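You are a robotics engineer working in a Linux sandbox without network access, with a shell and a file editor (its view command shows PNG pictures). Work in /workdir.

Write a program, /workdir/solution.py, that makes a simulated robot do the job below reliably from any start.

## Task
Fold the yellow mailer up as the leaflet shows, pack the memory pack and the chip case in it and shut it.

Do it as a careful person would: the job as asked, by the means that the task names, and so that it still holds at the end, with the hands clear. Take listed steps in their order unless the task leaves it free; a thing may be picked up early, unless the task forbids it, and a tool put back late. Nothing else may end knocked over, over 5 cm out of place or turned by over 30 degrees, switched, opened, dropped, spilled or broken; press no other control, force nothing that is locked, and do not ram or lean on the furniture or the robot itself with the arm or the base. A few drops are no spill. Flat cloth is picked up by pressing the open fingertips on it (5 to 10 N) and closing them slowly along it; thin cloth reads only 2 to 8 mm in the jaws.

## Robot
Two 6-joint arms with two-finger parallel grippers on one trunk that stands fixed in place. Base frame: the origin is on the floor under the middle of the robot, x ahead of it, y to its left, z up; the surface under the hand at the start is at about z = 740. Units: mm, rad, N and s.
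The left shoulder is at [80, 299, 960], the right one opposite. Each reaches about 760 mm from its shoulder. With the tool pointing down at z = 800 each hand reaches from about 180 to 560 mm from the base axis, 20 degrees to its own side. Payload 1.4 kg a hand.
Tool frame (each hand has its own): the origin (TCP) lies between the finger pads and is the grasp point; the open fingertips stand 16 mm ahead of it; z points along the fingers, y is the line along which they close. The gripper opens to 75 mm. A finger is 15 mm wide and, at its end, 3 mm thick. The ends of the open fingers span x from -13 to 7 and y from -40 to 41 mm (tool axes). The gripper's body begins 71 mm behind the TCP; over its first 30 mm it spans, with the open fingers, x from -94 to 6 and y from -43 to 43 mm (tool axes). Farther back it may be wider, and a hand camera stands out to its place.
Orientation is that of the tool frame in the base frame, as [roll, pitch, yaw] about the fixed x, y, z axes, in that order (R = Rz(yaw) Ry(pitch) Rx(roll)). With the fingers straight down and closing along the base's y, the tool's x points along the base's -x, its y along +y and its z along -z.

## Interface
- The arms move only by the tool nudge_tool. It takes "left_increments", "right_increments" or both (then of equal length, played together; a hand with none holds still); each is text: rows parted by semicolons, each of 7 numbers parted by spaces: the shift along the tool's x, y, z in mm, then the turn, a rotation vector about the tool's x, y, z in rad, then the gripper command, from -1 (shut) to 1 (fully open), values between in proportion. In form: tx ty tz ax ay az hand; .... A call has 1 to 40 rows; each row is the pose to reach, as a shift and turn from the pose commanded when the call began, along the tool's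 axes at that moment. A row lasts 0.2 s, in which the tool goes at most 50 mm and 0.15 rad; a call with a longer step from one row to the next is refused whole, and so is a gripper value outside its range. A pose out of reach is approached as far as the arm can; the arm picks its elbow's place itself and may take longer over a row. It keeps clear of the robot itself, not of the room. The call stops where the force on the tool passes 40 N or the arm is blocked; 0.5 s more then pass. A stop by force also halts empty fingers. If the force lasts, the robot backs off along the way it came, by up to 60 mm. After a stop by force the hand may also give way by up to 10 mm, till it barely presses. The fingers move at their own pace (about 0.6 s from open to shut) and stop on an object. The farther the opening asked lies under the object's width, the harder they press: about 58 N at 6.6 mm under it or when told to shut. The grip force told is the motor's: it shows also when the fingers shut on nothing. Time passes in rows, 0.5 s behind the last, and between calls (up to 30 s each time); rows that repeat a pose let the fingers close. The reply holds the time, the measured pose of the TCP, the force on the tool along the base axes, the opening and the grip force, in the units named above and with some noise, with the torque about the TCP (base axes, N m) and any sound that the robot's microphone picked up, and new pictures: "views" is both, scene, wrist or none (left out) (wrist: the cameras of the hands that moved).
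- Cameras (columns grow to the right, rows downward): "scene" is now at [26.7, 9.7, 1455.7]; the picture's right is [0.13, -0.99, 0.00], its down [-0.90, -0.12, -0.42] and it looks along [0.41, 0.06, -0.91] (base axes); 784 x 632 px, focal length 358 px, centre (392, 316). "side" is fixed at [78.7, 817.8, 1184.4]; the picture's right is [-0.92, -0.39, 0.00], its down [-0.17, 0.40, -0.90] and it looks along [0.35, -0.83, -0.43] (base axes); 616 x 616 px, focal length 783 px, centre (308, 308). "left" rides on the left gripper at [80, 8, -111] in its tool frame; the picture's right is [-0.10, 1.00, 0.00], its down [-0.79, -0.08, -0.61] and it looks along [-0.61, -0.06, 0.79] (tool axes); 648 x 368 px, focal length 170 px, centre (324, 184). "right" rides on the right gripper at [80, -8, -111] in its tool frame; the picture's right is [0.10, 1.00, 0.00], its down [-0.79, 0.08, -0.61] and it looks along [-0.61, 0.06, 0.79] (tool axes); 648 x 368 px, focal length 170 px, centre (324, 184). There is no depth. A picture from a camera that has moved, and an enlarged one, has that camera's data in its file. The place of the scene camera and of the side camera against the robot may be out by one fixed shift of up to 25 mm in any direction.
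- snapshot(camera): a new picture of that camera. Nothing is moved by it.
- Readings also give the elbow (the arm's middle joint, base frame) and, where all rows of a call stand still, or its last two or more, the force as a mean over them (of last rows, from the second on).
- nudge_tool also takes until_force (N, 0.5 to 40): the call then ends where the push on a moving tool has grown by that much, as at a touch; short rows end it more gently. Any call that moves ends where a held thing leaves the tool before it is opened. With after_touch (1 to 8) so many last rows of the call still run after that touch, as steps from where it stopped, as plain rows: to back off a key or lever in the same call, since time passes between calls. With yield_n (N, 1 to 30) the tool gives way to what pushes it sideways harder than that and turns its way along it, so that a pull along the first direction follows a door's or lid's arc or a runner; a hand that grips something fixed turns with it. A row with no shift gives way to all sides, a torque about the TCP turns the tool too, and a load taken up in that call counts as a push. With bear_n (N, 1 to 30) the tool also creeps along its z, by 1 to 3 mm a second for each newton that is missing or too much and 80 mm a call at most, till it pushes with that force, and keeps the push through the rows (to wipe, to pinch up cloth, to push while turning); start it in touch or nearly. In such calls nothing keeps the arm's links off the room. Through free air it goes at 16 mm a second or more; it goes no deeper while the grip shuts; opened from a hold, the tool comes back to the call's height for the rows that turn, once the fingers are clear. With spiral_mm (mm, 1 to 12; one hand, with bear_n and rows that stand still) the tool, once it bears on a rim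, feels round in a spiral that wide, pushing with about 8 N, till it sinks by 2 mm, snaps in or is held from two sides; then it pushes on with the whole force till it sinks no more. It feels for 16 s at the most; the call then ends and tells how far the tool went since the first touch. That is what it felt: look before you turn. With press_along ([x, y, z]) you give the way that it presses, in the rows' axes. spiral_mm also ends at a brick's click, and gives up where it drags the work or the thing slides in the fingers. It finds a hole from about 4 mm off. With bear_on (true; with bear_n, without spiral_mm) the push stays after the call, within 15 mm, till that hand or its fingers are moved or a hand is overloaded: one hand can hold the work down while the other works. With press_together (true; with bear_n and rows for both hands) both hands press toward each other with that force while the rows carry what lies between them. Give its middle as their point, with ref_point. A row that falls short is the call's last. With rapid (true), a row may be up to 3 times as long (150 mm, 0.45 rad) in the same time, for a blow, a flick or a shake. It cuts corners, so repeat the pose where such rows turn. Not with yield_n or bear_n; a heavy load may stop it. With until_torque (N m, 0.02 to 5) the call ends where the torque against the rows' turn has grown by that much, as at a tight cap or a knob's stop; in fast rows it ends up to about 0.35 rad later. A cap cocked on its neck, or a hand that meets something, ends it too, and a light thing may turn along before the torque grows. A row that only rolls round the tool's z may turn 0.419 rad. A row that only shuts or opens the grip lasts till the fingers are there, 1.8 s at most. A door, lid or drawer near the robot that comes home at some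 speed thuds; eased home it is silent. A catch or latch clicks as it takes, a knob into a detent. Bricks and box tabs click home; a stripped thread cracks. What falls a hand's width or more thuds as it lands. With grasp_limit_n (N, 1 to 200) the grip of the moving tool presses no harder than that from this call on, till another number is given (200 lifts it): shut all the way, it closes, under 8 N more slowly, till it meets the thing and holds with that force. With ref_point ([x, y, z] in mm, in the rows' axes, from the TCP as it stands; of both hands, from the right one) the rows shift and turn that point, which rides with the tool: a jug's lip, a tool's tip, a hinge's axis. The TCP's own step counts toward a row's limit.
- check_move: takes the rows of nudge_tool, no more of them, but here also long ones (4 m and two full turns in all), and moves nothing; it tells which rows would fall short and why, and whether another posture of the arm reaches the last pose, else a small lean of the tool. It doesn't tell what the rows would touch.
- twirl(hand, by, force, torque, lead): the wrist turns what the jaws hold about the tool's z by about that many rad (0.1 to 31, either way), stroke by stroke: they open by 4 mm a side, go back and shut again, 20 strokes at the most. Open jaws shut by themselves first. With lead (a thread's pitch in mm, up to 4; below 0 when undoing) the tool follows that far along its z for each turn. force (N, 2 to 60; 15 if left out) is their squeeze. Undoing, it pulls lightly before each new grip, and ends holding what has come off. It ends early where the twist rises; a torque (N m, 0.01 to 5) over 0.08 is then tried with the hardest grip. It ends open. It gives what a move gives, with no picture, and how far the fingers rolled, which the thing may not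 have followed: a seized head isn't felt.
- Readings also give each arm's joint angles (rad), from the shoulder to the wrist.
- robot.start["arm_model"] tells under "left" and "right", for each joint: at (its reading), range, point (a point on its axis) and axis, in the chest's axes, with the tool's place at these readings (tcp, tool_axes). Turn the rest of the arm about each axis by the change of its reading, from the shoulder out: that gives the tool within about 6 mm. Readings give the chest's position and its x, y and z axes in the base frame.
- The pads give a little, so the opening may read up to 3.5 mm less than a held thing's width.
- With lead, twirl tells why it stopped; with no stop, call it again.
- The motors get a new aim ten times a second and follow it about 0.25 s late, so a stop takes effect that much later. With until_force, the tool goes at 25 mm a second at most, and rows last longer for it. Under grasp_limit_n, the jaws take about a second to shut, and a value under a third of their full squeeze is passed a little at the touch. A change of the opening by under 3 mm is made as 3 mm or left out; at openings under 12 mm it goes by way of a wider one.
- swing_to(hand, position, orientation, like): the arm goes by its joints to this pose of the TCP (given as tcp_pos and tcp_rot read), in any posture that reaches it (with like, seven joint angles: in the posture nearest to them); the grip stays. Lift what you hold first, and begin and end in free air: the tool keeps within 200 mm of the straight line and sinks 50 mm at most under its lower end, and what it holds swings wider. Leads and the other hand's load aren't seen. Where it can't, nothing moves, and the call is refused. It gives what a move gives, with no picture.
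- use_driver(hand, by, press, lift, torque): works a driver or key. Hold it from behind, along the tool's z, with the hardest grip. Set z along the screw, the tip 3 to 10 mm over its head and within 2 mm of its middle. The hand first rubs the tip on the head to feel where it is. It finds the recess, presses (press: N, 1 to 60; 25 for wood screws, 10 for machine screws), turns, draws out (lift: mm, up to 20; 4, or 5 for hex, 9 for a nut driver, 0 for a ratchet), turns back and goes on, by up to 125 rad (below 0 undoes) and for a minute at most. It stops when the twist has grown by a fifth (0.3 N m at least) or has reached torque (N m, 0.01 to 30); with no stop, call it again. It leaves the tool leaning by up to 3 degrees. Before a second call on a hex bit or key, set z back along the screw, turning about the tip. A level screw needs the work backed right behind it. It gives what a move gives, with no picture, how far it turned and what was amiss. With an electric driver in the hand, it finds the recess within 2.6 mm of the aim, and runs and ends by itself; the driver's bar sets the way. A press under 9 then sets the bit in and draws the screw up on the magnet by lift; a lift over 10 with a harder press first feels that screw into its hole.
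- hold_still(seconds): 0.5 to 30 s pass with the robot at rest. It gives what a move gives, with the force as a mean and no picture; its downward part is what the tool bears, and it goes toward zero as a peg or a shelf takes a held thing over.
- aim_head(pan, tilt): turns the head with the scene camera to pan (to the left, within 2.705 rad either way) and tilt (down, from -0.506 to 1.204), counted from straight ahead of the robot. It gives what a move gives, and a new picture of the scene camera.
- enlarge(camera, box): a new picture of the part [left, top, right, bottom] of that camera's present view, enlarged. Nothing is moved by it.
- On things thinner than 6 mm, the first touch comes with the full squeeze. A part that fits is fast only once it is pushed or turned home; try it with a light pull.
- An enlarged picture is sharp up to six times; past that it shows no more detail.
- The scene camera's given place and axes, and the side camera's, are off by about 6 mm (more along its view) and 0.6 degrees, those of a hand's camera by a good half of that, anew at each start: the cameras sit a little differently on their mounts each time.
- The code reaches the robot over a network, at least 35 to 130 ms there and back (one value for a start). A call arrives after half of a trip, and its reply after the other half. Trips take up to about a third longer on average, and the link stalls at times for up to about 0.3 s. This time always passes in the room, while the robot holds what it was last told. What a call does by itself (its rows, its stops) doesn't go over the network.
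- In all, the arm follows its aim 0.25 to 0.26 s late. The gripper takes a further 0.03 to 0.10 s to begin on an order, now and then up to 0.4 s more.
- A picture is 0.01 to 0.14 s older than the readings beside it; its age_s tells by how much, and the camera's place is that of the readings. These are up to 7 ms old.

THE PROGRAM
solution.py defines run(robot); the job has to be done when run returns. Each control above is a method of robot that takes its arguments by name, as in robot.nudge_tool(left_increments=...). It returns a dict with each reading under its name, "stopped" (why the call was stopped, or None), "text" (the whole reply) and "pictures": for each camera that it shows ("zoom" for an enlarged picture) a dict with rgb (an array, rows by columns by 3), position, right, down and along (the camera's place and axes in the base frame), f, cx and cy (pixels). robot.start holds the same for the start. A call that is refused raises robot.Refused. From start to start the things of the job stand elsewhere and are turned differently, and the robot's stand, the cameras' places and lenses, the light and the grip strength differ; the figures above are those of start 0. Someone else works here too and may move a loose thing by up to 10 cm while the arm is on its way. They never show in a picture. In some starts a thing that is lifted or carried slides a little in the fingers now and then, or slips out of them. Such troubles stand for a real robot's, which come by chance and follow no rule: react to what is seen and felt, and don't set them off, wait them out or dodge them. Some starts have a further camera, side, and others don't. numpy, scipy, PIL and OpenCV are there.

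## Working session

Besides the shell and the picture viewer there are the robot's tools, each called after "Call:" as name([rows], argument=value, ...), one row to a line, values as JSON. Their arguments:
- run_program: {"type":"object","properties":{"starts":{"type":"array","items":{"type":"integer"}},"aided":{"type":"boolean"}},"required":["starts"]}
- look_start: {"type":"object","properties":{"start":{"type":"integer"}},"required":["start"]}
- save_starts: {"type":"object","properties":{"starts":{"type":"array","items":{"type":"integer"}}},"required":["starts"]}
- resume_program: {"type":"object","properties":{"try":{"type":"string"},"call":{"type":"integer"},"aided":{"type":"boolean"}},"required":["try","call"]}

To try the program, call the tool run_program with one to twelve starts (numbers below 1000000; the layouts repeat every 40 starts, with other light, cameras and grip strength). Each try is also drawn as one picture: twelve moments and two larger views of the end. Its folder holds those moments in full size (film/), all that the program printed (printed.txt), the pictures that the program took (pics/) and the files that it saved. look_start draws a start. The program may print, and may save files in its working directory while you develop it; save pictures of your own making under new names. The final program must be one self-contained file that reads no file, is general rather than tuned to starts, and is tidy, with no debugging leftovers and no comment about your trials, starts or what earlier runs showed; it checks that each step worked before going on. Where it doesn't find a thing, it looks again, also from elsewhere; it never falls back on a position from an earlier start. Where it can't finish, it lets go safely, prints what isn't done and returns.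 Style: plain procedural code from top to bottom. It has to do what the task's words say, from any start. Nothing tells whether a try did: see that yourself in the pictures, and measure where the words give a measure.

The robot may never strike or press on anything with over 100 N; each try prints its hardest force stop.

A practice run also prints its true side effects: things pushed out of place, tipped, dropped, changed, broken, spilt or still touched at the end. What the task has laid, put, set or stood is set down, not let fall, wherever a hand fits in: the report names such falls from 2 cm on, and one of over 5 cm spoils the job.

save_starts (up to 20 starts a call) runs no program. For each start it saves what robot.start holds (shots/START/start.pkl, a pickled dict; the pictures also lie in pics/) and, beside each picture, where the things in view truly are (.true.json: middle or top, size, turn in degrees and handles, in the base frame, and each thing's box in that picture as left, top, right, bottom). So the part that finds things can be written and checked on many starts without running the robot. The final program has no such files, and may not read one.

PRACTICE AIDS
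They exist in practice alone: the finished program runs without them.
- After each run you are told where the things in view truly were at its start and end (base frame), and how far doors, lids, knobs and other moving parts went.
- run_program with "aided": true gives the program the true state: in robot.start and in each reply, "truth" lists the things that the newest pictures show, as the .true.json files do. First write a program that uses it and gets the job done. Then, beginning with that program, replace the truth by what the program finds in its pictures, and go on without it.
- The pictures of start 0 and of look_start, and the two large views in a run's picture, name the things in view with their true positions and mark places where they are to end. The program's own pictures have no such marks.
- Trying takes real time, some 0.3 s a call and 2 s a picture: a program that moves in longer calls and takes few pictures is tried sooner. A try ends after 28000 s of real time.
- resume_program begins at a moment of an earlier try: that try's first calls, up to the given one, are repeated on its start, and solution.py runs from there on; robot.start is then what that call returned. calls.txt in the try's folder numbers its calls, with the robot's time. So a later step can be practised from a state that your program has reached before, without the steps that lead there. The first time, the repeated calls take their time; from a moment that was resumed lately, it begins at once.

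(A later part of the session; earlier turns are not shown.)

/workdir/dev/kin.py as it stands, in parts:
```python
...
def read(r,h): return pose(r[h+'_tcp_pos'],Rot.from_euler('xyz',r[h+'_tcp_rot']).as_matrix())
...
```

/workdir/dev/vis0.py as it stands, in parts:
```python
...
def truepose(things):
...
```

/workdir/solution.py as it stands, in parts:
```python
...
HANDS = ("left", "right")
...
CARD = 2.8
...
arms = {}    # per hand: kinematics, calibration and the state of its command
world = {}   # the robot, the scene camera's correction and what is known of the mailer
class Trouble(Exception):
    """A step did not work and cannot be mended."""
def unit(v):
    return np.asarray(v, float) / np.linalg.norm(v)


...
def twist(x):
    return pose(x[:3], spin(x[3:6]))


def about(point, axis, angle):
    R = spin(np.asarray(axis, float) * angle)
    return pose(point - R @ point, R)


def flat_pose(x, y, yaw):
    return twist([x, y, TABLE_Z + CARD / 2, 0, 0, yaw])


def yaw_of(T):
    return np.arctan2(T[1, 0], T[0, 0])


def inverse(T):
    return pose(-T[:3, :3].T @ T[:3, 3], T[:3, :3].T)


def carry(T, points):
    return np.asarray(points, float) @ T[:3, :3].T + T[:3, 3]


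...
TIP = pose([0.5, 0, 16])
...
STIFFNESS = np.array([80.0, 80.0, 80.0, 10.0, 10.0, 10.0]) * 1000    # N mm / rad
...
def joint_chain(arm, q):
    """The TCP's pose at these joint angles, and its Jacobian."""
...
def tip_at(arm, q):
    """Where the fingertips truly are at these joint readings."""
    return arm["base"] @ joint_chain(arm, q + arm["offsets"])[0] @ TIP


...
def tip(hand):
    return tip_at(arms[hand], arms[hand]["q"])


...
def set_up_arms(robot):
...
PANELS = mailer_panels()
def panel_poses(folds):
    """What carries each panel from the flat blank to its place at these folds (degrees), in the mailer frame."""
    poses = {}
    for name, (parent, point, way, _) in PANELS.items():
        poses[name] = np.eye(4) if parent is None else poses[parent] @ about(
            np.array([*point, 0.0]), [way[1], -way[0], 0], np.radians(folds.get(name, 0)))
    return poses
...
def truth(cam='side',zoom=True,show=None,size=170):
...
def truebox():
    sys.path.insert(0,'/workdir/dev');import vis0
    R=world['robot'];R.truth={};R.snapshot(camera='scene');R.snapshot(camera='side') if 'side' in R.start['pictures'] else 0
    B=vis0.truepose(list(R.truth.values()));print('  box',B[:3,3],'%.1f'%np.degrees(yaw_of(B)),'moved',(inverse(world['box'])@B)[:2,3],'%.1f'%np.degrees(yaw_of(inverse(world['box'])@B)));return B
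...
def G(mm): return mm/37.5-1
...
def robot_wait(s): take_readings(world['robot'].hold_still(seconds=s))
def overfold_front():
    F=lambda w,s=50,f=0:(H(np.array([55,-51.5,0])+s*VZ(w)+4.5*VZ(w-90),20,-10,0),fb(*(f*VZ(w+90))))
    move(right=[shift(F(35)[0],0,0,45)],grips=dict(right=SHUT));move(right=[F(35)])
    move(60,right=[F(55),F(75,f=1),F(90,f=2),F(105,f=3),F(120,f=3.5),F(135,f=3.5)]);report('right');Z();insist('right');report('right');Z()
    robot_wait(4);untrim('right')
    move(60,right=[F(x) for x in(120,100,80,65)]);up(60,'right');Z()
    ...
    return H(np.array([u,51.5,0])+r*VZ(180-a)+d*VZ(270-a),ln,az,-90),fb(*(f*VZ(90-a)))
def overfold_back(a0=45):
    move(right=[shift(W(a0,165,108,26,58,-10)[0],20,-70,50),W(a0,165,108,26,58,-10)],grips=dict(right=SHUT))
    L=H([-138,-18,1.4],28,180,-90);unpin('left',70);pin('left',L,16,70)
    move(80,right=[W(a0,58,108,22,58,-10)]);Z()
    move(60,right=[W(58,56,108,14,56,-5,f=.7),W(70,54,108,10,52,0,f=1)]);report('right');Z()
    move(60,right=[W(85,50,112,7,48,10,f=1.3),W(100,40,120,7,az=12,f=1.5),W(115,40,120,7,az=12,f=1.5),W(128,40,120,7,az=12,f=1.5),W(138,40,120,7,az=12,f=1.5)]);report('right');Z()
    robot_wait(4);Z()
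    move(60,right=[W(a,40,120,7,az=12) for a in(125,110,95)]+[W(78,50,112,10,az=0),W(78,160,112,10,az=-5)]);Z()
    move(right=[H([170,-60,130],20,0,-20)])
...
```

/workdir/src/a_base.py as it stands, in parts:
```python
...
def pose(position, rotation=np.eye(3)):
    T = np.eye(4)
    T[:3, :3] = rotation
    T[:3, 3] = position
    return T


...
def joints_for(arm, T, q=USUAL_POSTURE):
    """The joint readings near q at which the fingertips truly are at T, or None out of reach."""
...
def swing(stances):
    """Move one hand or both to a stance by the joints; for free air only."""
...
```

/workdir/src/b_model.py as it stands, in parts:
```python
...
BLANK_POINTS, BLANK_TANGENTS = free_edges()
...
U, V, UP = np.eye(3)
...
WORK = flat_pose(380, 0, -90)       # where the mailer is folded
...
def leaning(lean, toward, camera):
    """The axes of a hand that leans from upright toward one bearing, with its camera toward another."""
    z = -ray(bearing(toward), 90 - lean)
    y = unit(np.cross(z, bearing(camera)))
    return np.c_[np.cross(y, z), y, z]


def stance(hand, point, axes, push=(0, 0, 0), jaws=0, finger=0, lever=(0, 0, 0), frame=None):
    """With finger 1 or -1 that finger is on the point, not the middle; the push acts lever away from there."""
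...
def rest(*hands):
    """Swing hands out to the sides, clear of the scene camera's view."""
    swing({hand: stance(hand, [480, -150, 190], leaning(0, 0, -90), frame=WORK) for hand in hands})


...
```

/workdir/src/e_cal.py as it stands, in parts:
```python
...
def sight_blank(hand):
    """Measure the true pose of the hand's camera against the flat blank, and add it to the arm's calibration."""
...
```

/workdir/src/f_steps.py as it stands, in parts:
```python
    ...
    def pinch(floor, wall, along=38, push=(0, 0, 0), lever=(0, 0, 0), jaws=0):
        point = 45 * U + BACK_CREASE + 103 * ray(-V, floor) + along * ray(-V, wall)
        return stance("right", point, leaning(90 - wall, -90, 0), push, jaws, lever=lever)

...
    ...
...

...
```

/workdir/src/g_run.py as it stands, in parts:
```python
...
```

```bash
    """The first stroke comes from behind the ear, the second from the front of the wall."""
    def first(angle, force=0, off=6):
        return ear_stance(hand, V, angle, 22, leaning(55, np.interp(angle, [30, 100], [0, -20]), -95), force, off)

    def second(angle, force=0, off=6):
        axes = leaning(np.interp(angle, [110, 160], [46, 38]), np.interp(angle, [110, 160], [-32, -50]), -18)
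        return ear_stance(hand, V, angle, 22, axes, force, off)

    approach(hand, first(0, off=20), (70, -60, 60), (45, 0, 10), (0, 0, 0))
    go(hand, [first(angle, 1.1) for angle in range(0, 106, 15)], 60)
    go(hand, [first(80), first(50)] + moved(hand, first(50), (45, -10, 10))
       + moved(hand, second(45, off=12), (45, -10, 10), (0, 0, 0)))
    go(hand, [second(angle, 1) for angle in (*range(60, 151, 15), 160)], 60)
    wait(3)
    go(hand, [second(angle) for angle in (140, 120, 100, 82)], 80)
    leave(hand, (50, 0, 20), (90, -20, 70))


def fold_ears(hand):
    pin_flap(OTHER[hand])
    if world["folds"][hand + " front ear"] < 78:
        fold_front_ear(hand)
    if world["folds"][hand + " back ear"] < 78:
        fold_back_ear(hand)
    leave(OTHER[hand], (20, 0, 70))


# ---------------------------------------------------------------- side walls

def lift_flaps():
    """Squeeze the ends of the two side flaps toward each other and take them up, so that they stay off the table."""
    def edge(hand, angle, inward, upward):
        push = -inward * ray(U, angle + min(4, angle / 3.75)) + upward * ray(U, angle + 90)
        point = SIDE_CREASE + 125 * ray(U, angle) - 1.4 * UP
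        return stance(hand, point, leaning(8 + angle / 5, 0, -90), push, jaws=50, finger=-1)

    down = {hand: stance(hand, [225, 0, -1.4], leaning(8, 0, -90), -3 * UP, jaws=50, finger=-1) for hand in HANDS}
    swing({hand: moved(hand, down[hand], (0, 0, 60))[0] for hand in HANDS})
    move({hand: moved(hand, down[hand], (0, 0, 10)) for hand in HANDS})
    move({hand: moved(hand, down[hand], (0, 0, 0)) + [down[hand], edge(hand, 0, 6, -3)] for hand in HANDS}, 30)
    steps = [(0, 6, 0), (5, 6, 0.4), (10, 6, 0.8), (15, 6, 1.2), (25, 5.5, 1.5), (38, 4.5, 1.5)]
    move({hand: [edge(hand, *step) for step in steps] for hand in HANDS}, 70)
    move({hand: [edge(hand, 28, 3, 0.5), edge(hand, 18, 1, 0)]
          + moved(hand, edge(hand, 15, 0, 0), (0, 0, 0), (20, 0, 0), (30, 0, 50)) for hand in HANDS}, 70)
    rest(*HANDS)


def roll_wall(hand):
    """Raise a side flap, roll its inner wall over the ears and stroke it down till its tab is in the slot."""
    def under(angle, force=0):
        point = SIDE_CREASE + 108 * ray(U, angle) + 5 * ray(U, angle - 90) - 8 * V
        axes = leaning(np.interp(angle, [10, 90], [52, 38]), np.interp(angle, [10, 90], [-5, -28]), -100)
        return stance(hand, point, axes, force * ray(U, angle + 90))

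    def over(angle, along, force, jaws, down=0):
        off = np.interp(angle, [90, 130, 240], [8, 5, 4])
        point = np.array([87.5, -6, 59]) + along * ray(U, angle) + off * ray(U, angle - 90)
        axes = leaning(np.interp(angle, [90, 170], [38, 24]), np.interp(angle, [90, 170, 200], [-28, -65, -88]),
                       np.interp(angle, [90, 200], [-100, -90]))
        return stance(hand, point, axes, force * ray(U, angle + 90) - down * UP, jaws, finger=1)

    def astride(height, jaws, *push):
        return stance(hand, [87.4, -6, height], leaning(22, -90, -90), push or (0, 0, 0), jaws)

    pin(OTHER[hand], [25, -15, 1.4], leaning(28, -40, -60), 12, (170, -20, 130), (30, 0, 110), (10, 0, 60))
    approach(hand, under(6), (55, 0, 50), (35, 0, 6))
    go(hand, [under(8)] + [under(angle, 1.5) for angle in (20, 35, 50, 65, 80)], 60)
    follow({hand: [over(100, 42, 2, 0), over(120, 42, 3, 12), over(140, 40, 3, 30), over(160, 34, 4, 48),
                   over(180, 28, 5, 50), over(200, 28, 5, 48, 1), over(220, 32, 4, 44, 2)]})
    drop_trim(hand)
    go(hand, [astride(18, 40)], 50)
    grip(hand, 10)
    go(hand, [astride(5, 10, 2, 0, -4)], 20)
    go(hand, [astride(7, 10)], 40)
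    grip(hand, 35)
    leave(hand, (0, -10, 75), (120, -10, 90))
    leave(OTHER[hand], (5, 0, 30), (15, 0, 80), (200, 0, 130))


def press_wall(hand):
    """Press a rolled side wall down by its top till it clicks."""
    def top(force):
        return stance(hand, [85, -10, 61], leaning(0, 0, -8), -force * UP)

    approach(hand, top(0), (90, 0, 50), (0, 0, 25), (0, 0, 8))
    settle(hand)
    go(hand, [top(0), top(17), top(17)], 30)
    leave(hand, (0, 0, 20), (120, 0, 60))


# ---------------------------------------------------------------- packing
# An item's frame has its origin under its middle and x along its length, toward the hand's camera.

ITEMS = {
    "memory pack": dict(hand="left", size=(120, 36, 16), lean=15, along=5, place=(0, 7, 1.4), turn=180, tilt=16),
    "chip case": dict(hand="right", size=(72, 48, 17), lean=30, along=10, place=(0, 6, 17.4), turn=-90, tilt=0)}


def grasp_on(item, lean):
    """The pose of the fingertips in the frame of an item that they hold."""
    return pose([item["along"], 0, 3 + 0.08 * abs(lean)], leaning(lean, 0, 0))


def raised(T, height, jaws):
    return Stance(pose(height * UP) @ T, NO_PUSH, jaws)


def best_grasp(item, where, leans):
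    """The item's frame and the grasp on it that suit the arm best; None if there are none."""
    options = [(where @ twist([0, 0, 0, 0, 0, flip]), grasp_on(item, lean), abs(lean))
               for flip in (0, np.pi) for lean in leans]
    scores = [min(0.5, *(ease(item["hand"], pose(height * UP) @ frame @ grasp) for height in (0, 85))) - lean / 1000
              for frame, grasp, lean in options]
    return options[np.argmax(scores)][:2] if max(scores) > 0.1 else None


def pick_up(name, where, leans):
    """Take an item by its sides and lift it a little; gives the grasp."""
    item = ITEMS[name]
    hand = item["hand"]
    for _ in range(4):
        choice = best_grasp(item, where, leans)
        if choice is None:
            raise Trouble("the %s lies out of reach" % name)
        frame, grasp = choice
        swing({hand: raised(frame @ grasp, 70, OPEN)})
        go(hand, [raised(frame @ grasp, 35, OPEN)])
        last, where = where, find_item(name, hand)
        if np.linalg.norm(where[:3, 3] - last[:3, 3]) < 15:
            break
        go(hand, [raised(frame @ grasp, 70, OPEN)])
    else:
        raise Trouble("the %s does not lie still" % name)
    T = nearest_turn(where, frame) @ grasp
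    go(hand, [raised(T, 20, OPEN)])
    settle(hand)
    go(hand, [raised(T, 0, OPEN)], 40)
    grip(hand, 0, force=30)
    go(hand, [raised(T, 18, 0)], 60)
    check_hold(name)
    return grasp


def nearest_turn(where, like):
    """Of an item's two frames, the one that is turned most like another."""
    return where if where[:3, 0] @ like[:3, 0] > 0 else where @ twist([0, 0, 0, 0, 0, np.pi])


def check_hold(name):
    item = ITEMS[name]
    if abs(arms[item["hand"]]["gap"] - item["size"][1] + 1.5) > 5:
        raise Trouble("the %s is not in the hand" % name)


def set_down(name, T):
    hand = ITEMS[name]["hand"]
    settle(hand)
    go(hand, [raised(T, 0, 0), Stance(T, np.r_[-1.5 * UP, 0, 0, 0], 0)], 20)
    go(hand, [raised(T, 0, 0)])
    grip(hand, ITEMS[name]["size"][1] + 8)


def in_the_way(name, where):
    """Whether an item lies where the blank will pass or the hands will work."""
    length, width, _ = ITEMS[name]["size"]
    corners = carry(where, [(x * length / 2, y * width / 2, 0) for x in (-1, 0, 1) for y in (-1, 1)])
    swept = np.vstack([carry(blend(world["box"], ASKEW, t), BLANK_POINTS) for t in np.linspace(0, 1, 6)])
    nearest = np.linalg.norm(corners[:, None, :2] - swept[:, :2], axis=2).min()
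    return np.abs(corners[:, 1]).min() < 265 or (world["folds"]["back"] < 20 and nearest < 12)


def park(name, where):
    """Put an item where it is out of the way and easy to take."""
    hand = ITEMS[name]["hand"]
    for y in (370, 410, 450, 480):
        spot = flat_pose(410, -y * SIDE[hand], 180, height=0)
        if not in_the_way(name, spot):
            break
    grasp = pick_up(name, where, (0, 15, -15, 30, -30))
    go(hand, [raised(spot @ grasp, 18, 0), raised(spot @ grasp, 7, 0)])
    check_hold(name)
    set_down(name, spot @ grasp)
    leave(hand, (0, 0, 70))


def pack(name):
    """Put an item in its place in the mailer; the hand leans forward to clear the lid."""
    item = ITEMS[name]
    hand = item["hand"]
    where = find_item(name)
    if best_grasp(item, where, [item["lean"]]) is None:
        park(name, where)
        where = find_item(name)
    grasp = pick_up(name, where, [item["lean"]])
    tilt = np.radians(item["tilt"])
    place = pose(item["place"] + item["size"][1] / 2 * np.sin(tilt) * UP,
                 spin(tilt * U) @ spin(np.radians(item["turn"]) * UP))
    end = Stance(world["box"] @ place @ grasp, NO_PUSH, 0)
    rim = 66 - item["place"][2]
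    go(hand, moved(hand, aim(hand), (0, 0, 30)))
    swing({hand: moved(hand, end, (190, -20, rim))[0]})
    go(hand, moved(hand, end, (0, -20, rim)))
    check_hold(name)
    settle(hand)
    go(hand, moved(hand, end, (0, -16, rim - 28), (0, -3, 7)), 80)
    set_down(name, end.pose)
    leave(hand, (0, -3, 12), (0, -16, 45), (0, -20, 70), (220, -40, 100))


# ---------------------------------------------------------------- wings, tuck flap and lid

LID_CREASE = np.array([0, 51.5, 59.1])


def hold_front(hand):
    """Hold the mailer down by its front wall."""
    def pinch(jaws, force=0):
        return stance(hand, [30, -51.5, 44], leaning(40, 0, 0), -force * UP, jaws)

    approach(hand, pinch(36), (140, 0, 70), (26, 0, 32))
    settle(hand)
    go(hand, [pinch(36)], 60)
    grip(hand, 0)
    if arms[hand]["gap"] < 0.5:
        raise Trouble("the front wall was missed")
    go(hand, [pinch(0, 6)], 40)


def let_go_front(hand):
    go(hand, [aim(hand)], 60)
    grip(hand, 26)
    leave(hand, (26, 0, 32), (140, 0, 70))


def fold_wing(hand):
    def wing(angle, force=0, off=4):
        toward = np.interp(angle, [0, 90, 150], [0, -3, -22])
        point = np.array([79.2, 52, 112]) + 40 * bearing(-angle) - off * bearing(-angle - 90)
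        return stance(hand, point, leaning(50, toward, toward), force * bearing(-angle - 90))

    hold_front(OTHER[hand])
    approach(hand, wing(0, off=14), (100, -30, 10), (45, 0, 5), (0, 0, 0))
    go(hand, [wing(0)] + [wing(angle, 2.5) for angle in (*range(15, 136, 15), 152)], 60)
    wait(4)
    go(hand, [wing(angle) for angle in (135, 115, 95, 80)], 80)
    leave(hand, (80, 0, 10))
    let_go_front(OTHER[hand])


def fold_tuck(hand):
    """Pinch the tuck flap and bend it forward."""
    def pinch(angle, along=33, force=0, jaws=0):
        point = LID_CREASE + 99.8 * ray(-V, 90 - lid) + along * ray(-V, 90 - angle) + 25 * U
        return stance(hand, point, spin(np.radians(angle) * U) @ leaning(30, 0, 0), force * (0.1 * V - 0.9 * UP), jaws)

    lid = world["folds"]["back"] + world["folds"]["lid"] - 90
    now = lid + world["folds"]["tuck"]
    approach(hand, pinch(now, 80, jaws=60), (110, -20, -10))
    go(hand, moved(hand, pinch(now, 70, jaws=60), (20, 0, 0)) + [pinch(now, jaws=60)])
    settle(hand)
    grip(hand, 0)
    if arms[hand]["gap"] < 0.5:
        raise Trouble("the tuck flap was missed")
    lid = 8
    go(hand, [pinch(angle, force=5) for angle in (max(now, 10), 25, 45, 65, 85) if angle >= now], 60)
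    wait(3)
    go(hand, [pinch(70, force=3), pinch(53)], 60)
    grip(hand, 40)
    go(hand, [pinch(53, 75, jaws=40)])
    leave(hand, (130, -10, 0))


def shut_lid(hand):
    """With open jaws astride the tuck crease, bend the flap in, bring the lid down and press it home."""
    def astride(lid, tuck, along, forward, down, jaws=None, tilt=0):
        ridge = LID_CREASE + 99.8 * ray(-V, 90 - lid) + 1.4 / np.cos(np.radians(tuck / 2)) * ray(-V, 180 - lid - tuck / 2)
        slope, bend = np.radians([lid - tilt, lid - tilt + tuck])
        jaws = jaws or along * np.cos(bend) * (np.tan(bend) - np.tan(slope))
        point = ridge + along * ray(-V, 90 - lid - tuck) + 15 * U + jaws / 2 * ray(V, tilt) + 1.5 * ray(-V, 90 - tilt)
        return stance(hand, point, spin(np.radians(tilt) * U) @ leaning(22, 0, 0), forward * V - down * UP, jaws)

    def on_lid(lid, force, tilt=0):
        point = LID_CREASE + 70 * ray(-V, 90 - lid) + 1.4 * ray(V, 180 - lid) * -1 * -1
        point = LID_CREASE + 70 * ray(-V, 90 - lid) + 1.4 * ray(V, lid) + 15 * U - 21 * ray(V, tilt) + 1.5 * ray(-V, 90 - tilt)
        return stance(hand, point, spin(np.radians(tilt) * U) @ leaning(22, 0, 0), -force * ray(V, lid), 42)

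    approach(hand, astride(5, 42, 33, 0, 0, 38), (130, -10, 10), (30, -10, 25), (0, 0, 10))
    follow({hand: [astride(6, 50, 33, 0.3, 1, 38), astride(9, 65, 33, 1, 3, 38), astride(12, 85, 33, 2, 4.5, 38),
                   astride(14, 102, 33, 2.3, 5, 38), astride(16, 117, 33, 1.5, 4.5), astride(16, 117, 33, 1.5, 4.5)]})
    wait(4)
    drop_trim(hand)
    follow({hand: [astride(lid, 116, 29, 0, down, tilt=lid - 30)
                   for lid, down in ((31, 5), (40, 4.5), (49, 4), (57, 4), (64, 4), (69, 4))]})
    go(hand, [on_lid(69, 2.5, 25), on_lid(70, 2.5, 10), on_lid(80, 4)], 50)
    drop_trim(hand)
    go(hand, [on_lid(90, 8)], 40)
    wait(6)
    leave(hand, (20, 0, 50), (150, 0, 80))
E
python3 - <<'E'
s=open('/workdir/src/f_steps.py').read()
s=s.replace("        point = LID_CREASE + 70 * ray(-V, 90 - lid) + 1.4 * ray(V, 180 - lid) * -1 * -1\n","")
s=s.replace("- 25 * SIDE[hand] * -1","+ 25 * SIDE[hand]")
open('/workdir/src/f_steps.py','w').write(s)
E
cat > g_run.py <<'E'


# ---------------------------------------------------------------- the job

def withdraw():
    """Let go of whatever the hands hold or touch and bring them back to rest."""
    relax(*HANDS)
    for hand, arm in arms.items():
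        go(hand, [aim(hand)])
        if arm["gap"] > 0.5:
            grip(hand, min(OPEN, arm["gap"] + 25))
    for hand in sorted(HANDS, key=lambda hand: -tip(hand)[2, 3]):
        here = aim(hand)
        height = here.pose[2, 3] - TABLE_Z
        if abs(here.pose[1, 3]) < 400 or height < 120:
            clear = here._replace(pose=here.pose @ pose([0, 0, -60]))
            for way in ([clear] + moved(hand, clear, (0, 0, max(0, 70 - height)), (130, 0, max(0, 70 - height))), [clear]):
                try:
                    go(hand, way, 80)
                    break
                except Trouble:
                    relax(hand)
        rest(hand)


def attempt(what, step, done, tries=3):
    """Do a step and look at the outcome, till it is done."""
    world["doing"] = what
    for _ in range(tries):
        if done():
            return
        try:
            step()
        except Trouble as trouble:
            print("While trying to %s: %s." % (what, trouble))
            withdraw()
        look()
    if not done():
        raise Trouble("it did not work in %d tries" % tries)


def folded(least, *names):
    return lambda: all(world["folds"][name] >= least for name in names)


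def flap_end_height(hand):
    return carry(panel_poses(world["folds"])[hand + " inner"], [213 * SIDE[hand], 0, 0])[2]


def get_ready():
    """Find the blank, calibrate the arms on it and bring it to where it is first folded."""
    world["doing"] = "find the mailer and calibrate the arms"
    rest(*HANDS)
    find_blank()
    sight_from(VIEWS[:4])
    centre_world()
    for name in ITEMS:
        attempt("put the %s aside" % name, lambda: park(name, find_item(name)),
                lambda: not in_the_way(name, find_item(name)))
    attempt("slide the mailer to the middle", lambda: drag(ASKEW, BLANK_SPOTS),
            lambda: close(world["box"], ASKEW, 10, 4), tries=9)
    sight_from(VIEWS[4:] + VIEWS[:2])
    touch_blank()
    look()


def fold_tray():
    attempt("lift the front and the back wall", start_walls, folded(25, "front", "back"))
    attempt("raise the front and the back wall", raise_walls, folded(72, "front", "back"))
    for hand in ("right", "left"):
        attempt("fold in the %s ears" % hand, lambda: fold_ears(hand),
                folded(76, hand + " front ear", hand + " back ear"))
    square_walls("left")
    look()
    attempt("lift the side flaps", lift_flaps, lambda: min(map(flap_end_height, HANDS)) > 12)
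    for hand in HANDS:
        attempt("roll the %s side wall" % hand, lambda: roll_wall(hand), folded(80, hand + " outer"))
        press_wall(hand)
        look()


def fill_and_shut():
    for name in ITEMS:
        attempt("pack the %s" % name, lambda: pack(name), lambda: is_packed(name))
    for hand in ("right", "left"):
        attempt("fold the %s wing" % hand, lambda: fold_wing(hand), folded(78, hand + " wing"))
    attempt("fold the tuck flap", lambda: fold_tuck("right"), folded(28, "tuck"))
    attempt("shut the lid", lambda: shut_lid("right"), folded(84, "lid"), tries=1)


def run(robot):
    set_up_arms(robot)
    try:
        get_ready()
        fold_tray()
        fill_and_shut()
    except (Trouble, robot.Refused) as trouble:
        print("Not done: could not %s, nor what comes after it: %s." % (world["doing"], trouble))
        withdraw()
        return
    print("The mailer is folded, packed and shut.")
E
```

```text
(no output)
```

```bash
cd /workdir; mkdir -p t; cat > t/hook.py <<'E'


# ================= dev only =================
import pickle,sys,os,time,traceback
np.set_printoptions(precision=1,suppress=True,linewidth=220)
TN={'front':'front wall','back':'back wall','lid':'lid','tuck':'tuck flap'}
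for _h in HANDS: TN.update({_h+' front ear':_h+' front ear',_h+' back ear':_h+' back ear',_h+' wing':_h+' lid wing',_h+' outer':_h+' outer wall',_h+' top':_h+' wall top',_h+' inner':_h+' inner wall'})
CFG=dict(truth=True,resume=None,script=None)
class Spy:
    def __init__(s,r,n=0): s.r=r;s.n=n;s.start=r.start;s.Refused=r.Refused;s.last=None;s.truth={};s.clock=0
    def __getattr__(s,k):
        f=getattr(s.r,k)
        def g(**kw):
            o=f(**kw);s.n+=1;s.last=o;s.clock=o.get('clock',s.clock)
            for t in o.get('truth',[]): s.truth[t['name'].replace('yellow mailer','').strip()]=t
            if k in('nudge_tool','hold_still'):
                s.move=o
                ex=[l[:150] for l in o['text'].split('\n') if not l.startswith(('clock','left_','right_','left joints','right joints','chest','head'))]
                if ex: print('   call',s.n,[f.name for f in traceback.extract_stack()[-9:-2] if f.name not in('send','play','move','go','run','attempt','<lambda>','w')][-2:],ex)
            return o
        return g
def ab(n): return ''.join(w[0] for w in n.split()) if ' ' in n else n[:2]
def fstr(f): return ' '.join('%s=%.0f'%(ab(n),v) for n,v in f.items() if abs(v)>1.5)
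def true_box(T):
    P={'front wall':(0,-51.5),'back wall':(0,51.5),'left outer wall':(-90.8,0),'right outer wall':(90.8,0)}
    a=[P[n] for n in P if n in T];b=[T[n]['pivot'][:2] for n in P if n in T]
    if '' in T: a.append((0,0));b.append(T['']['centre'][:2])
    a=np.array([complex(*p) for p in a]);b=np.array([complex(*p) for p in b]);r=np.sum((b-b.mean())*np.conj(a-a.mean()));r/=abs(r);c=b.mean()-r*a.mean()
    return flat_pose(c.real,c.imag,np.degrees(np.angle(r)))
def t2w(): return world['camera']@inverse(world['true camera'])
def flatten(T,h=CARD/2): return flat_pose(*T[:2,3],yaw_of(T),h)
def true_state():
    T=world['robot'].truth;f=world.setdefault('true folds',dict.fromkeys(PANELS,0))
    f.update({n:T[t]['now'] for n,t in TN.items() if t in T})
    return flatten(t2w()@true_box(T)),dict(f),T['']['tilt'] if '' in T else 0
def true_item(name):
    t=world['robot'].truth.get(name)
    if t is None: return None
    return t2w()@twist([*t['centre'][:2],t['centre'][2]-ITEMS[name]['size'][2]/2,0,0,np.radians(t['yaw'])])
def record(kind,pic,**k):
    R=world['robot'];pickle.dump(dict(kind=kind,pic={a:b for a,b in pic.items() if a!='rgb'},png=cv2.imencode('.png',pic['rgb'])[1],doing=world.get('doing'),truth=dict(R.truth),t2w=t2w() if 'true camera' in world else None,camera=world['camera'],**k),open('rec_%03d.pkl'%R.n,'wb'))
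def save():
    R=world['robot'];w={k:v for k,v in world.items() if k!='robot'}
    pickle.dump((arms,w,R.n),open('ck_%03d.pkl'%R.n,'wb'))
def load(robot,path):
    a,w,n=pickle.load(open('/workdir/runs/'+path,'rb'));arms.update(a);world.update(w);world['robot']=Spy(robot,n)
_find_blank=find_blank
def find_blank():
    _find_blank();R=world['robot']
    if R.truth: world['true camera']=true_box(R.truth)@inverse(world['box'])@world['camera']
    print('blank',world['box'][:2,3],'%.0f'%yaw_of(world['box']),'t2w',t2w()[:2,3] if R.truth else '')
_zoom_on=zoom_on
def zoom_on(*a):
    world['robot'].truth={};world['last zoom']=_zoom_on(*a);return world['last zoom']
_snapshot=snapshot
def snapshot(c):
    world['robot'].truth={};world['last snap']=_snapshot(c);return world['last snap']
def model_corners(folds): return np.vstack([carry(M,np.c_[PANELS[n][3],np.zeros(len(PANELS[n][3]))]) for n,M in panel_poses(folds).items()])
def ZOOM(p=(0,0,50),s=150):
    z=zoom_on(inverse(world['camera'])@world['box'],np.array(p)+s*np.vstack([np.eye(3),-np.eye(3)]),0)
    if world['robot'].truth:
        B,f,t=true_state();print('   Z%d'%world['robot'].n,(inverse(world['box'])@B)[:2,3],'%.1f'%yaw_of(inverse(world['box'])@B),'tilt',t,fstr({n:v for n,v in f.items() if abs(v-world['folds'][n])>2}))
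def truth_look(*a,**k):
    R=world['robot'];prev=world['box'],dict(world['folds'])
    pts=np.vstack([model_corners(world['folds']),[(u,v,z) for u in(-140,140) for v,z in((-125,0),(80,215))]])
    z=zoom_on(inverse(world['camera'])@world['box'],pts,14)
    B,f,tilt=true_state();d=inverse(world['box'])@B
    record('look',z,prev=prev,box=B,folds=f,tilt=tilt)
    world.update(box=B,folds=f);save()
    print('L%d %ds [%s]'%(R.n,R.clock,world.get('doing')),B[:2,3],'%.1f'%yaw_of(B),'moved',d[:2,3],'%.1f'%yaw_of(d),'tilt %d'%tilt if tilt else '',fstr(f),flush=True)
def truth_find_item(name,hand=None):
    R=world['robot'];s=-SIDE[ITEMS[name]['hand']]
    if hand: p=snapshot(hand);cam=tip(hand)@arms[hand]['mount']
    else: p=zoom_on(inverse(world['camera']),[(x,s*y,750) for x in(220,640) for y in(110,560)],0);cam=world['camera']
    T=true_item(name)
    record('item',p,name=name,hand=hand,cam=cam,where=T,box=world['box'],folds=dict(world['folds']))
    if T is None: raise Trouble('the %s is not seen'%name)
    print('  item',name,hand or '',T[:3,3],'%.0f'%yaw_of(T));return flatten(T,0)
def truth_is_packed(name):
    T=true_item(name)
    if T is None: return False
    d=inverse(world['box'])@T;t=world['robot'].truth[name];print('  packed?',name,d[:3,3],'%.0f'%yaw_of(d),'tilt',t['tilt']);return abs(d[0,3])<40 and abs(d[1,3])<30
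_check_hold=check_hold
def check_hold(name):
    h=ITEMS[name]['hand'];p=snapshot(h)
    if world['robot'].truth:
        T=true_item(name);record('hold',p,name=name,hand=h,cam=tip(h)@arms[h]['mount'],tip=tip(h),mount=arms[h]['mount'],where=T,gap=arms[h]['gap'])
        print('  hold',name,arms[h]['gap'],None if T is None else (inverse(tip(h))@T)[:3,3])
    _check_hold(name)
def report(*hs):
    for h in hs:
        a=arms[h];B=inverse(world['box']);m=world['robot'].move
        print('   ',h,'goal',(B@tip_at(a,a['goal']))[:3,3],'is',(B@tip(h))[:3,3],'F',B[:3,:3]@m[h+'_contact_force'],'gap',a['gap'])
_run=run;_set_up_arms=set_up_arms
def run(robot):
    if CFG['truth']: globals().update(look=truth_look,find_item=truth_find_item,is_packed=truth_is_packed)
    if CFG['resume']:
        load(robot,CFG['resume']);CFG['script']()
    else: _run(Spy(robot))
    print('calls',world['robot'].n,'clock',world['robot'].clock,'clicks',world['clicks'])
E
cat > t/build.sh <<'E'
#!/bin/bash
# build.sh [extra files]: src parts (+ dev hook etc.) -> solution.py
cd /workdir; cat src/[a-z]_*.py "$@" > solution.py; python3 -m py_compile solution.py
E
chmod +x t/build.sh
cat > t/dry.py <<'E'
# dry run of the whole job on the true layouts: reach, arm-arm, base and box clearances
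import glob,inspect,json,pickle,sys
for f in sorted(glob.glob('/workdir/src/[a-z]_*.py')): exec(compile(open(f).read(),f.split('/')[-1],'exec'))
np.set_printoptions(precision=1,suppress=True,linewidth=200)
def hand_pts(hand,gapmm):
    s=1 if hand=='left' else -1;S=[]
    for sg in(1,-1):
        for z,x0,th in[(-1.5,-4,3),(-8,-10,3.5),(-16,-19,4.5),(-26,-28,5.5),(-36,-37,8),(-46,-47,12),(-56,-58,15),(-66,-88,18),(-75,-88,19)]:
            for x in np.linspace(x0,5.5-th/2,max(2,int((5-x0)/8)+1)): S.append((x,sg*(gapmm/2+th/2),z,th/2))
    for x in np.linspace(-78,-4,5):
        for y in(-33,-11,11,33): S.append((x,y,-97,12))
    S+=[(-44,0,-125,30),(-44,0,-150,30),(-85,0,-125,14),(88,8*s,-137,18)]+[(x,5*s,-145,7) for x in(0,20,40,60)]
    return np.array(S,float)
def spheres(hand,q,g):
    a=arms[hand];T=np.eye(4);P=[];A=[]
    for ax,pt,an in zip(a['axes'],a['points'],q-a['at']):
        P.append(carry(T,pt));A.append(T[:3,:3]@ax);T=T@about(pt,ax,an)
    T=T@a['tcp']@TIP
    h=hand_pts(hand,g);S=[(*p,r) for p,r in zip(carry(T,h[:,:3]),h[:,3])]
    W=P[4]-A[4]*((P[4]-P[3])@A[4]);o=unit(P[4]-W)
    S+=[(*(W+o*55),33),(*(W+o*68),28),(*W,32),(*(W+T[:3,2]*30),30),(*P[3],38),(*((P[3]+W)/2),33)]
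    S+=[(*(P[3]+(P[2]-P[3])*t+[0,0,35*t]),36) for t in np.linspace(.15,1,7)]
    return np.array(S)
def clr(a,b): return (np.linalg.norm(a[:,None,:3]-b[None,:,:3],axis=2)-a[:,None,3]-b[None,:,3]).min()
def base_clear(s): d=np.maximum(np.c_[s[:,0]-153,s[:,2]-837,795-s[:,2]],0);return (np.linalg.norm(d,axis=1)-s[:,3]).min()
def box_clear(S,folds):
    P=carry(inverse(world['box']),S[:,:3]);out={}
    for name,M in panel_poses(folds).items():
        p=carry(inverse(M),P);poly=np.array(PANELS[name][3],np.float32);near=np.abs(p[:,2])-S[:,3]<14
        if near.any():
            d=np.array([max(0,-cv2.pointPolygonTest(poly,(float(a),float(b)),True)) for a,b in p[near,:2]]);out[name]=(np.hypot(d,p[near,2])-S[near,3]-1.4).min()
    out['table']=(S[:,2]-740-S[:,3]).min();return out
TIME=[0];OPT=dict(box=True,all=False)
def play(paths,repeats=1,**o):
    count=max(len(p) for p in paths.values());worst=[999,999,9,9];near={};st=[x.function for x in inspect.stack()[:9]]
    f=[x for x in inspect.stack() if x.function not in('play','move','pin','swing','grip','go','follow','rest','approach','leave','pin_flap')][0]
    free=OPT['all'] or any(k in st for k in('swing','leave','approach'))
    for i in range(count):
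        for h,p in paths.items():
            a=arms[h];q,push,jw=p[min(i,len(p)-1)];T,J=joint_chain(a,q+a['offsets'])
            a.update(goal=q,q=q,push=push,jaws=jw,gap=max(jw,GAP[0]),command=q+J.T@np.r_[push[:3],push[3:]+np.cross(T[:3,:3]@TIP[:3,3],push[:3])]/STIFFNESS)
            a['Sc']=spheres(h,a['command'],jw);a['S']=spheres(h,q,jw);c=a['command']
            worst[1]=min(worst[1],base_clear(a['Sc']));worst[2]=min(worst[2],c[2]);worst[3]=min(worst[3],*(c-a['range'][:,0]),*(a['range'][:,1]-c))
            if OPT['box'] and free and('swing' in st or OPT['all'] or('leave' in st and i>=count/2)or('approach' in st and i<count/2)):
                for k,d in box_clear(a['S'],world['folds']).items():
                    if d<(12 if 'swing' in st else 4): near[k]=int(min(near.get(k,99),d))
        if all('S' in a for a in arms.values()): worst[0]=min(worst[0],clr(arms['left']['Sc'],arms['right']['Sc']),clr(arms['left']['S'],arms['right']['S'])+8)
    tag='%s:%d %s %s'%(f.function,f.lineno,'/'.join(x for x in st if x in('swing','leave','approach','rest')),'+'.join(h[0] for h in paths))
    if worst[0]<42 or worst[1]<22 or worst[2]<.5 or worst[3]<.06: print('  !',tag,'clr %d base %d j3 %.2f lim %.2f'%tuple(worst))
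    if near: print('  near',tag,near)
    TIME[0]+=(count+repeats)*.2+.7
GAP=[2.5]
def _no(*a,**k): pass
look=settle=sight_blank=centre_world=fit_arm=_no
def wait(s): TIME[0]+=s
def check_hold(n): pass
class Fake: Refused=Trouble
def after(fn,**k):
    "set folds once fn's work is over (when it starts to leave)"
    f=globals()[fn]
    def w(*a):
        global leave
        _l=leave
        def l(*b):
            for n,v in k.items():
                n=n.replace('_',' ')
                for m in([n] if n in PANELS else [h+' '+n for h in(a[:1] or HANDS)]): world['folds'][m]=v
            _l(*b)
        leave=l
        try: f(*a)
        finally: leave=_l
    globals()[fn]=w
after('start_walls',front=49,back=40);after('overfold_back',back=84);after('overfold_front',front=82);after('fold_front_ear',front_ear=89);after('fold_back_ear',back_ear=89)
after('square_walls',front=87,back=87);after('roll_wall',outer=90,top=90,inner=90,front=89,back=89);after('fold_wing',wing=90);after('fold_tuck',tuck=40,lid=3);after('shut_lid',lid=90,tuck=90)
_lf=lift_flaps
def lift_flaps():
    _lf()
    for h in HANDS: world['folds'].update({h+' outer':6,h+' top':9})
_drag=drag
def drag(target,spots):
    global drag_spots
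    _d=drag_spots;G=[]
    def d(goal,s): r=_d(goal,s);G.append((goal,r));return r
    drag_spots=d
    try: _drag(target,spots)
    finally: drag_spots=_d
    world['box']=G[-1][0];print('  drag ->',world['box'][:2,3],'%.0f'%yaw_of(world['box']),[s[:2] for s in G[-1][1].values()],'xmax %d'%carry(world['box'],BLANK_POINTS)[:,0].max())
WHERE={};PACKED=set()
def find_item(n,h=None): return WHERE[n]
_sd=set_down
def set_down(n,T):
    _sd(n,T)
    if abs(T[1,3])<100: PACKED.add(n)
    else: WHERE[n]=flat_pose(410,round(T[1,3]/10)*10,180,0);print('  parked',n,T[:2,3])
def is_packed(n): return n in PACKED
def layout(s):
    sys.path.insert(0,'/workdir/dev');import vis0
    T={}
    for f in glob.glob(f'/workdir/shots/{s}/pics/*.true.json'):
        for t in json.load(open(f))['things']: T[t['name']]=t
    r=Fake();r.start=pickle.load(open(f'/workdir/shots/{s}/start.pkl','rb'));set_up_arms(r);PACKED.clear();TIME[0]=0
    world.update(box=vis0.truepose(list(T.values())),camera=np.eye(4),folds=dict.fromkeys(PANELS,0))
    for n in ITEMS: WHERE[n]=flat_pose(*T[n]['centre'][:2],T[n]['yaw'],0)
find_blank=_no
def withdraw(): raise SystemExit('withdraw')
if __name__=='__main__': exec(sys.argv[1])
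E
time python3 t/dry.py "layout(3);get_ready();print(TIME);fold_tray();print(TIME);fill_and_shut();print(TIME)"
```

```text
Traceback (most recent call last):
  File "/workdir/t/dry.py", line 106, in <module>
    if __name__=='__main__': exec(sys.argv[1])
                             ~~~~^^^^^^^^^^^^^
  File "<string>", line 1, in <module>
  File "g_run.py", line 55, in get_ready
    def wait(s): TIME[0]+=s
        ^^^^^^^^^^^^^^^^^^^
  File "e_cal.py", line 62, in sight_from
    global leave
Trouble: the hand cameras do not make out the mailer

real	0m3.641s
user	0m2.683s
sys	0m0.442s
```

```bash
cd /workdir; python3 - <<'E'
s=open('t/dry.py').read()
s=s.replace("look=settle=sight_blank=centre_world=fit_arm=_no","look=settle=centre_world=fit_arm=_no\ndef sight_blank(h): arms[h]['sightings'].append(0)")
open('t/dry.py','w').write(s)
E
time python3 t/dry.py "layout(3);get_ready();print(TIME);fold_tray();print(TIME);fill_and_shut();print(TIME)"
```

```text
  parked memory pack [405. 370.]
  drag -> [386.   0.] -48 [(-50, 135), (185, 0)] xmax 620
[120.60000000000002]
  ! start_walls:113  r clr 32 base 76 j3 0.98 lim 0.26
  ! roll_wall:283  l clr 41 base 63 j3 2.07 lim 0.95
  ! roll_wall:283  l clr 40 base 58 j3 2.08 lim 0.97
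  ! roll_wall:286  l clr 38 base 62 j3 2.05 lim 0.98
  ! roll_wall:287  l clr 38 base 71 j3 2.05 lim 1.00
  ! roll_wall:288  l clr 37 base 59 j3 2.06 lim 0.98
  ! roll_wall:289  l clr 37 base 64 j3 2.06 lim 0.99
  ! roll_wall:290  l clr 37 base 70 j3 2.06 lim 1.00
  ! l:69 leave l clr 37 base 70 j3 2.00 lim 0.82
  near roll_wall:280 approach l {'tuck': 3}
  ! roll_wall:283  r clr 41 base 63 j3 2.07 lim 0.95
  ! roll_wall:283  r clr 40 base 58 j3 2.08 lim 0.97
  ! roll_wall:286  r clr 38 base 62 j3 2.05 lim 0.98
  ! roll_wall:287  r clr 38 base 71 j3 2.05 lim 1.01
  ! roll_wall:288  r clr 37 base 59 j3 2.06 lim 0.98
  ! roll_wall:289  r clr 37 base 64 j3 2.06 lim 0.99
  ! roll_wall:290  r clr 37 base 70 j3 2.06 lim 1.00
  ! l:69 leave r clr 37 base 70 j3 2.00 lim 0.82
[525.8000000000003]
While trying to fold the tuck flap: the right hand cannot reach [385. -25. 902.].withdraw

real	0m17.316s
user	0m15.794s
sys	0m1.553s
```

```bash
cd /workdir; cat > /tmp/o1.py <<'E'
layout(3);world['box']=WORK;world['folds'].update(front=87,back=87,**{h+' '+n:v for h in HANDS for n,v in(('front ear',89),('back ear',89),('outer',6),('top',9))})
def cq(h,s):
    a=arms[h];q=joints_for(a,s.pose)
    if q is None: return None
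    T,J=joint_chain(a,q);return q,q+J.T@np.r_[s.push[:3],s.push[3:]+np.cross(T[:3,:3]@TIP[:3,3],s.push[:3])]/STIFFNESS
REC=[];_p=play
def rec(paths,**k):
    for h,p in paths.items():
        for q,push,jw in p[::3]+p[-1:]: REC.append((h,Stance(tip_at(arms[h],q),push,jw)))
        arms[h].update(goal=p[-1][0],q=p[-1][0],push=p[-1][1],jaws=p[-1][2],gap=3)
play=lambda paths,repeats=1,**k:rec(paths)
rest(*HANDS);F=dict(world['folds']);roll_wall('left')
W=[spheres('left',cq('left',s)[1],s.jaws) for h,s in REC if h=='left' and abs(s.pose[1,3])<140];print(len(W))
W=np.vstack(W);F2=dict(world['folds']);F3={**F2,'right outer':90,'right top':90,'right inner':90}
res=[]
for u in(20,25,32):
 for v in(-25,-15,0):
  for ln in(28,):
   for tw in(-60,-40,-25,-10,5):
    for cam in(-100,-80,-60,-40,-20,0):
     s=stance('right',[u,v,1.4],leaning(ln,tw,cam),-12*UP);r=cq('right',s)
     if r is None: continue
     S=spheres('right',r[0],0);b={k:d for k,d in box_clear(S,F3).items() if k not in('floor','table')}
     res.append((int(clr(W,spheres('right',r[1],0))),u,v,tw,cam,int(min(b.values(),default=14)),min(b,key=b.get) if b else '',int(base_clear(spheres('right',r[1],0)))))
for r in sorted([r for r in res if r[5]>=4],reverse=True)[:14]: print(r)
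print([r for r in res if r[1:5]==(25,-15,-40,-60)])
E
python3 t/dry.py "exec(open('/tmp/o1.py').read())"
```

```text
30
(49, 32, -15, -10, 0, 7, 'tuck', 132)
(46, 32, -15, -25, 0, 4, 'front', 115)
(45, 32, -15, -25, -20, 6, 'front', 121)
(44, 32, 0, -25, 0, 9, 'front', 130)
(43, 25, -15, -10, 0, 8, 'tuck', 132)
(39, 25, -15, -25, 0, 4, 'front', 115)
(38, 25, 0, -25, 0, 9, 'front', 130)
(38, 25, -15, -25, -20, 6, 'front', 121)
(38, 20, -15, -10, 0, 8, 'tuck', 133)
(37, 32, 0, -40, 0, 7, 'front', 116)
(35, 20, -15, -25, 0, 4, 'front', 115)
(34, 32, 0, -40, -20, 11, 'front', 124)
(33, 20, 0, -25, 0, 9, 'front', 130)
(33, 20, -15, -25, -20, 6, 'front', 121)
[(47, 25, -15, -40, -60, 1, 'lid', 57)]
```

```bash
cd /workdir; python3 - <<'E'
s=open('/tmp/o1.py').read()
s=s[:s.index('res=[]')]+'''
WA=np.vstack([spheres('left',cq('left',s)[0],s.jaws) for h,s in REC if h=='left' and abs(s.pose[1,3])<140])
res=[]
for u in(25,30,36):
 for v in(-22,-14,-5):
  for ln in(30,):
   for tw in(-50,-40,-30,-20,-10,0):
    for cam in(-70,-55,-40,-25,-10,5,20):
     s=stance('right',[u,v,1.4],leaning(ln,tw,cam),-12*UP);r=cq('right',s)
     if r is None: continue
     S=spheres('right',r[0],0);b={k:d for k,d in box_clear(S,F3).items() if k not in('floor','table')}
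     res.append((int(clr(W,spheres('right',r[1],0))),int(clr(WA,S)),u,v,tw,cam,int(min(b.values(),default=14)),min(b,key=b.get) if b else '',int(base_clear(spheres('right',r[1],0)))))
for u in(25,30,36):
 for r in sorted([r for r in res if r[6]>=3 and r[2]==u],reverse=True)[:7]: print(r)
'''
open('/tmp/o1.py','w').write(s)
s=open('src/f_steps.py').read()
s=s.replace("(max(now, 10), 25, 45, 65, 85)","(max(now, 10), 25, 45, 65, 80)").replace("pinch(70, force=3), pinch(53)","pinch(66, force=3), pinch(50)").replace("pinch(53, 75","pinch(50, 75")
open('src/f_steps.py','w').write(s)
E
python3 t/dry.py "exec(open('/tmp/o1.py').read())" &
python3 t/dry.py "layout(3);world['box']=WORK;rest(*HANDS);world['folds'].update(front=89,back=89,**{h+' '+n:90 for h in HANDS for n in('front ear','back ear','outer','top','inner')});fill_and_shut();print(TIME)"; wait
```

```text
[204.80000000000013]
30
(52, 17, 25, -5, -10, 20, 5, 'right top', 112)
(51, 18, 25, -14, 0, 20, 5, 'tuck', 118)
(50, 31, 25, -14, -50, -70, 3, 'front', 39)
(49, 30, 25, -14, -40, -55, 4, 'front', 59)
(49, 14, 25, -22, -10, 5, 4, 'front', 117)
(49, 11, 25, -14, -20, 5, 5, 'front', 112)
(48, 25, 25, -14, -30, -40, 6, 'lid', 85)
(57, 22, 30, -5, -10, 20, 5, 'right top', 112)
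(55, 23, 30, -14, 0, 20, 5, 'tuck', 118)
(54, 36, 30, -14, -50, -70, 3, 'front', 39)
(54, 35, 30, -14, -40, -55, 4, 'front', 59)
(54, 16, 30, -14, -20, 5, 5, 'front', 111)
(53, 30, 30, -14, -30, -40, 6, 'lid', 85)
(53, 19, 30, -22, -10, 5, 4, 'front', 117)
(60, 43, 36, -14, -50, -70, 3, 'front', 39)
(60, 40, 36, -14, -40, -55, 4, 'right top', 59)
(60, 22, 36, -14, -20, 5, 5, 'front', 111)
(58, 35, 36, -14, -30, -40, 3, 'right top', 85)
(58, 29, 36, -14, -20, -25, 3, 'right top', 116)
(58, 25, 36, -22, -10, 5, 4, 'front', 117)
(58, 22, 36, -5, -20, 5, 6, 'right top', 120)
```

```bash
cd /workdir; cat > /tmp/g.py <<'E'
OPT['box']=False
def sight_from(v):
    box=world['box'];frame=flat_pose(np.clip(box[0,3],370,400),.5*box[1,3],-90)
    if len(v)==4:
        for point,*lean in v: swing({hand:stance(hand,point,leaning(*lean),frame=frame) for hand in HANDS})
        rest(*HANDS)
touch_blank=_no
for s in range(int(sys.argv[2]),40,2):
    layout(s);print(s,world['box'][:2,3],'%.0f'%yaw_of(world['box']))
    try:
        get_ready()
        for n,i in ITEMS.items():
            if best_grasp(i,WHERE[n],[i['lean']]) is None: print('  needs parking',n)
    except BaseException as e: print('  FAIL',e)
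E
python3 t/dry.py "exec(open('/tmp/g.py').read())" 0 > /tmp/g0.txt & python3 t/dry.py "exec(open('/tmp/g.py').read())" 1 > /tmp/g1.txt; wait; cat /tmp/g0.txt /tmp/g1.txt | grep -v "drag -> \[386.   0.\] -48" | cut -c1-110
```

```text
0 [307.3 136. ] -78
  parked chip case [ 400. -370.]
2 [308.   11.5] -97
While trying to slide the mailer to the middle: the mailer lies out of reach.
  FAIL withdraw
4 [398.6 -59.5] -147
  parked memory pack [405. 370.]
  drag -> [360.9 -38.7] -112 [(-150, 0), (50, 185)] xmax 625
  drag -> [357.7 -19.3] -80 [(-150, 0), (50, 0)] xmax 625
6 [474.1  44.9] -85
8 [483.  -48.9] -41
  parked chip case [ 400. -370.]
10 [460.5 134.5] -105
  parked chip case [ 400. -370.]
  drag -> [363.8  40.3] -65 [(-50, 0), (185, 0)] xmax 625
12 [407.    9.3] -60
  parked memory pack [405. 370.]
14 [348.8  56.6] -70
  parked chip case [ 400. -370.]
16 [467.9  71.3] -113
  parked chip case [ 400. -370.]
  drag -> [357.8  35.7] -80 [(-120, 0), (185, 0)] xmax 625
18 [376.1  72. ] -61
  parked chip case [ 400. -370.]
20 [ 488.5 -157.4] -56
  parked memory pack [405. 370.]
  drag -> [385.2 -47.2] -50 [(-55, 81), (185, 0)] xmax 625
22 [442.3  57.3] -95
  parked chip case [ 400. -370.]
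  drag -> [367.   17.2] -62 [(-55, 81), (185, 0)] xmax 625
24 [408.3 -35. ] -71
26 [327.4 150.1] -109
  parked chip case [ 400. -370.]
  drag -> [356.7  75. ] -78 [(-150, 0), (55, 81)] xmax 624
28 [391.2  19.9] -77
  parked chip case [ 400. -370.]
30 [411.   12.4] -91
  parked chip case [ 400. -370.]
32 [400.9  94.5] -83
  parked chip case [ 400. -370.]
34 [385.5  20.3] -72
36 [276.6   6.5] -79
  parked chip case [ 400. -370.]
While trying to slide the mailer to the middle: the mailer lies out of reach.
  FAIL withdraw
38 [509.5  21. ] -127
  parked chip case [ 400. -370.]
  drag -> [360.5  10.5] -87 [(-150, 0), (185, 0)] xmax 625
1 [451.7 -25.1] -105
  parked memory pack [405. 370.]
  drag -> [363.7  -7.5] -65 [(-50, 0), (185, 0)] xmax 625
3 [456.3 -36. ] -83
  parked memory pack [405. 370.]
5 [485.   36.1] -97
  parked chip case [ 400. -370.]
  drag -> [366.2  10.8] -62 [(-50, 0), (185, 0)] xmax 625
7 [ 479.8 -105.9] -93
  parked memory pack [405. 370.]
  drag -> [367.7 -31.8] -61 [(-50, 0), (185, 0)] xmax 625
9 [370.2 122.1] -20
  parked chip case [ 400. -370.]
11 [406.2  34.4] -41
  parked chip case [ 400. -370.]
13 [ 432.7 -126.2] -94
  parked memory pack [405. 370.]
  drag -> [367.2 -37.8] -61 [(-55, 81), (185, 0)] xmax 625
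15 [303.5 -55.3] -108
  parked memory pack [405. 370.]
  drag -> [320.  -44.2] -96 [(-185, 0), (55, 81)] xmax 586
While trying to slide the mailer to the middle: the mailer lies out of reach.
  FAIL withdraw
17 [456.  -45.4] -84
19 [460.9  -5.8] -136
  drag -> [361.5  -2.9] -92 [(-185, 0), (185, 0)] xmax 625
  drag -> [386.   0.] -47 [(-55, 81), (185, 0)] xmax 620
21 [374.  101.5] -52
  parked chip case [ 400. -370.]
23 [489.1  24. ] -88
  parked chip case [ 400. -370.]
25 [339.  -37.7] -89
  parked memory pack [405. 370.]
  needs parking chip case
27 [357.4  89. ] -107
  parked chip case [ 400. -370.]
  drag -> [360.   57.9] -86 [(-185, 0), (50, 0)] xmax 625
29 [355.2 157.5] -106
  parked chip case [ 400. -370.]
  drag -> [359.7 102.4] -86 [(-185, 0), (50, 0)] xmax 625
  needs parking memory pack
31 [379.7 115.5] -77
  parked chip case [ 400. -370.]
33 [363.4 -30.3] -109
  drag -> [357.5 -15.1] -78 [(-150, 0), (50, 0)] xmax 625
  needs parking chip case
35 [319.4 119.4] 2
  parked memory pack [405. 450.]
  parked chip case [ 400. -370.]
  drag -> [366.   35.8] -33 [(35, 235), (55, -80)] xmax 573
37 [312.  -5.] -109
  parked memory pack [405. 370.]
  drag -> [337.9  -3.2] -88 [(-185, 0), (55, 81)] xmax 601
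39 [494.  147.5] -81
  parked chip case [ 400. -370.]
  drag -> [372.3  44.2] -58 [(-55, 81), (185, 0)] xmax 625
```

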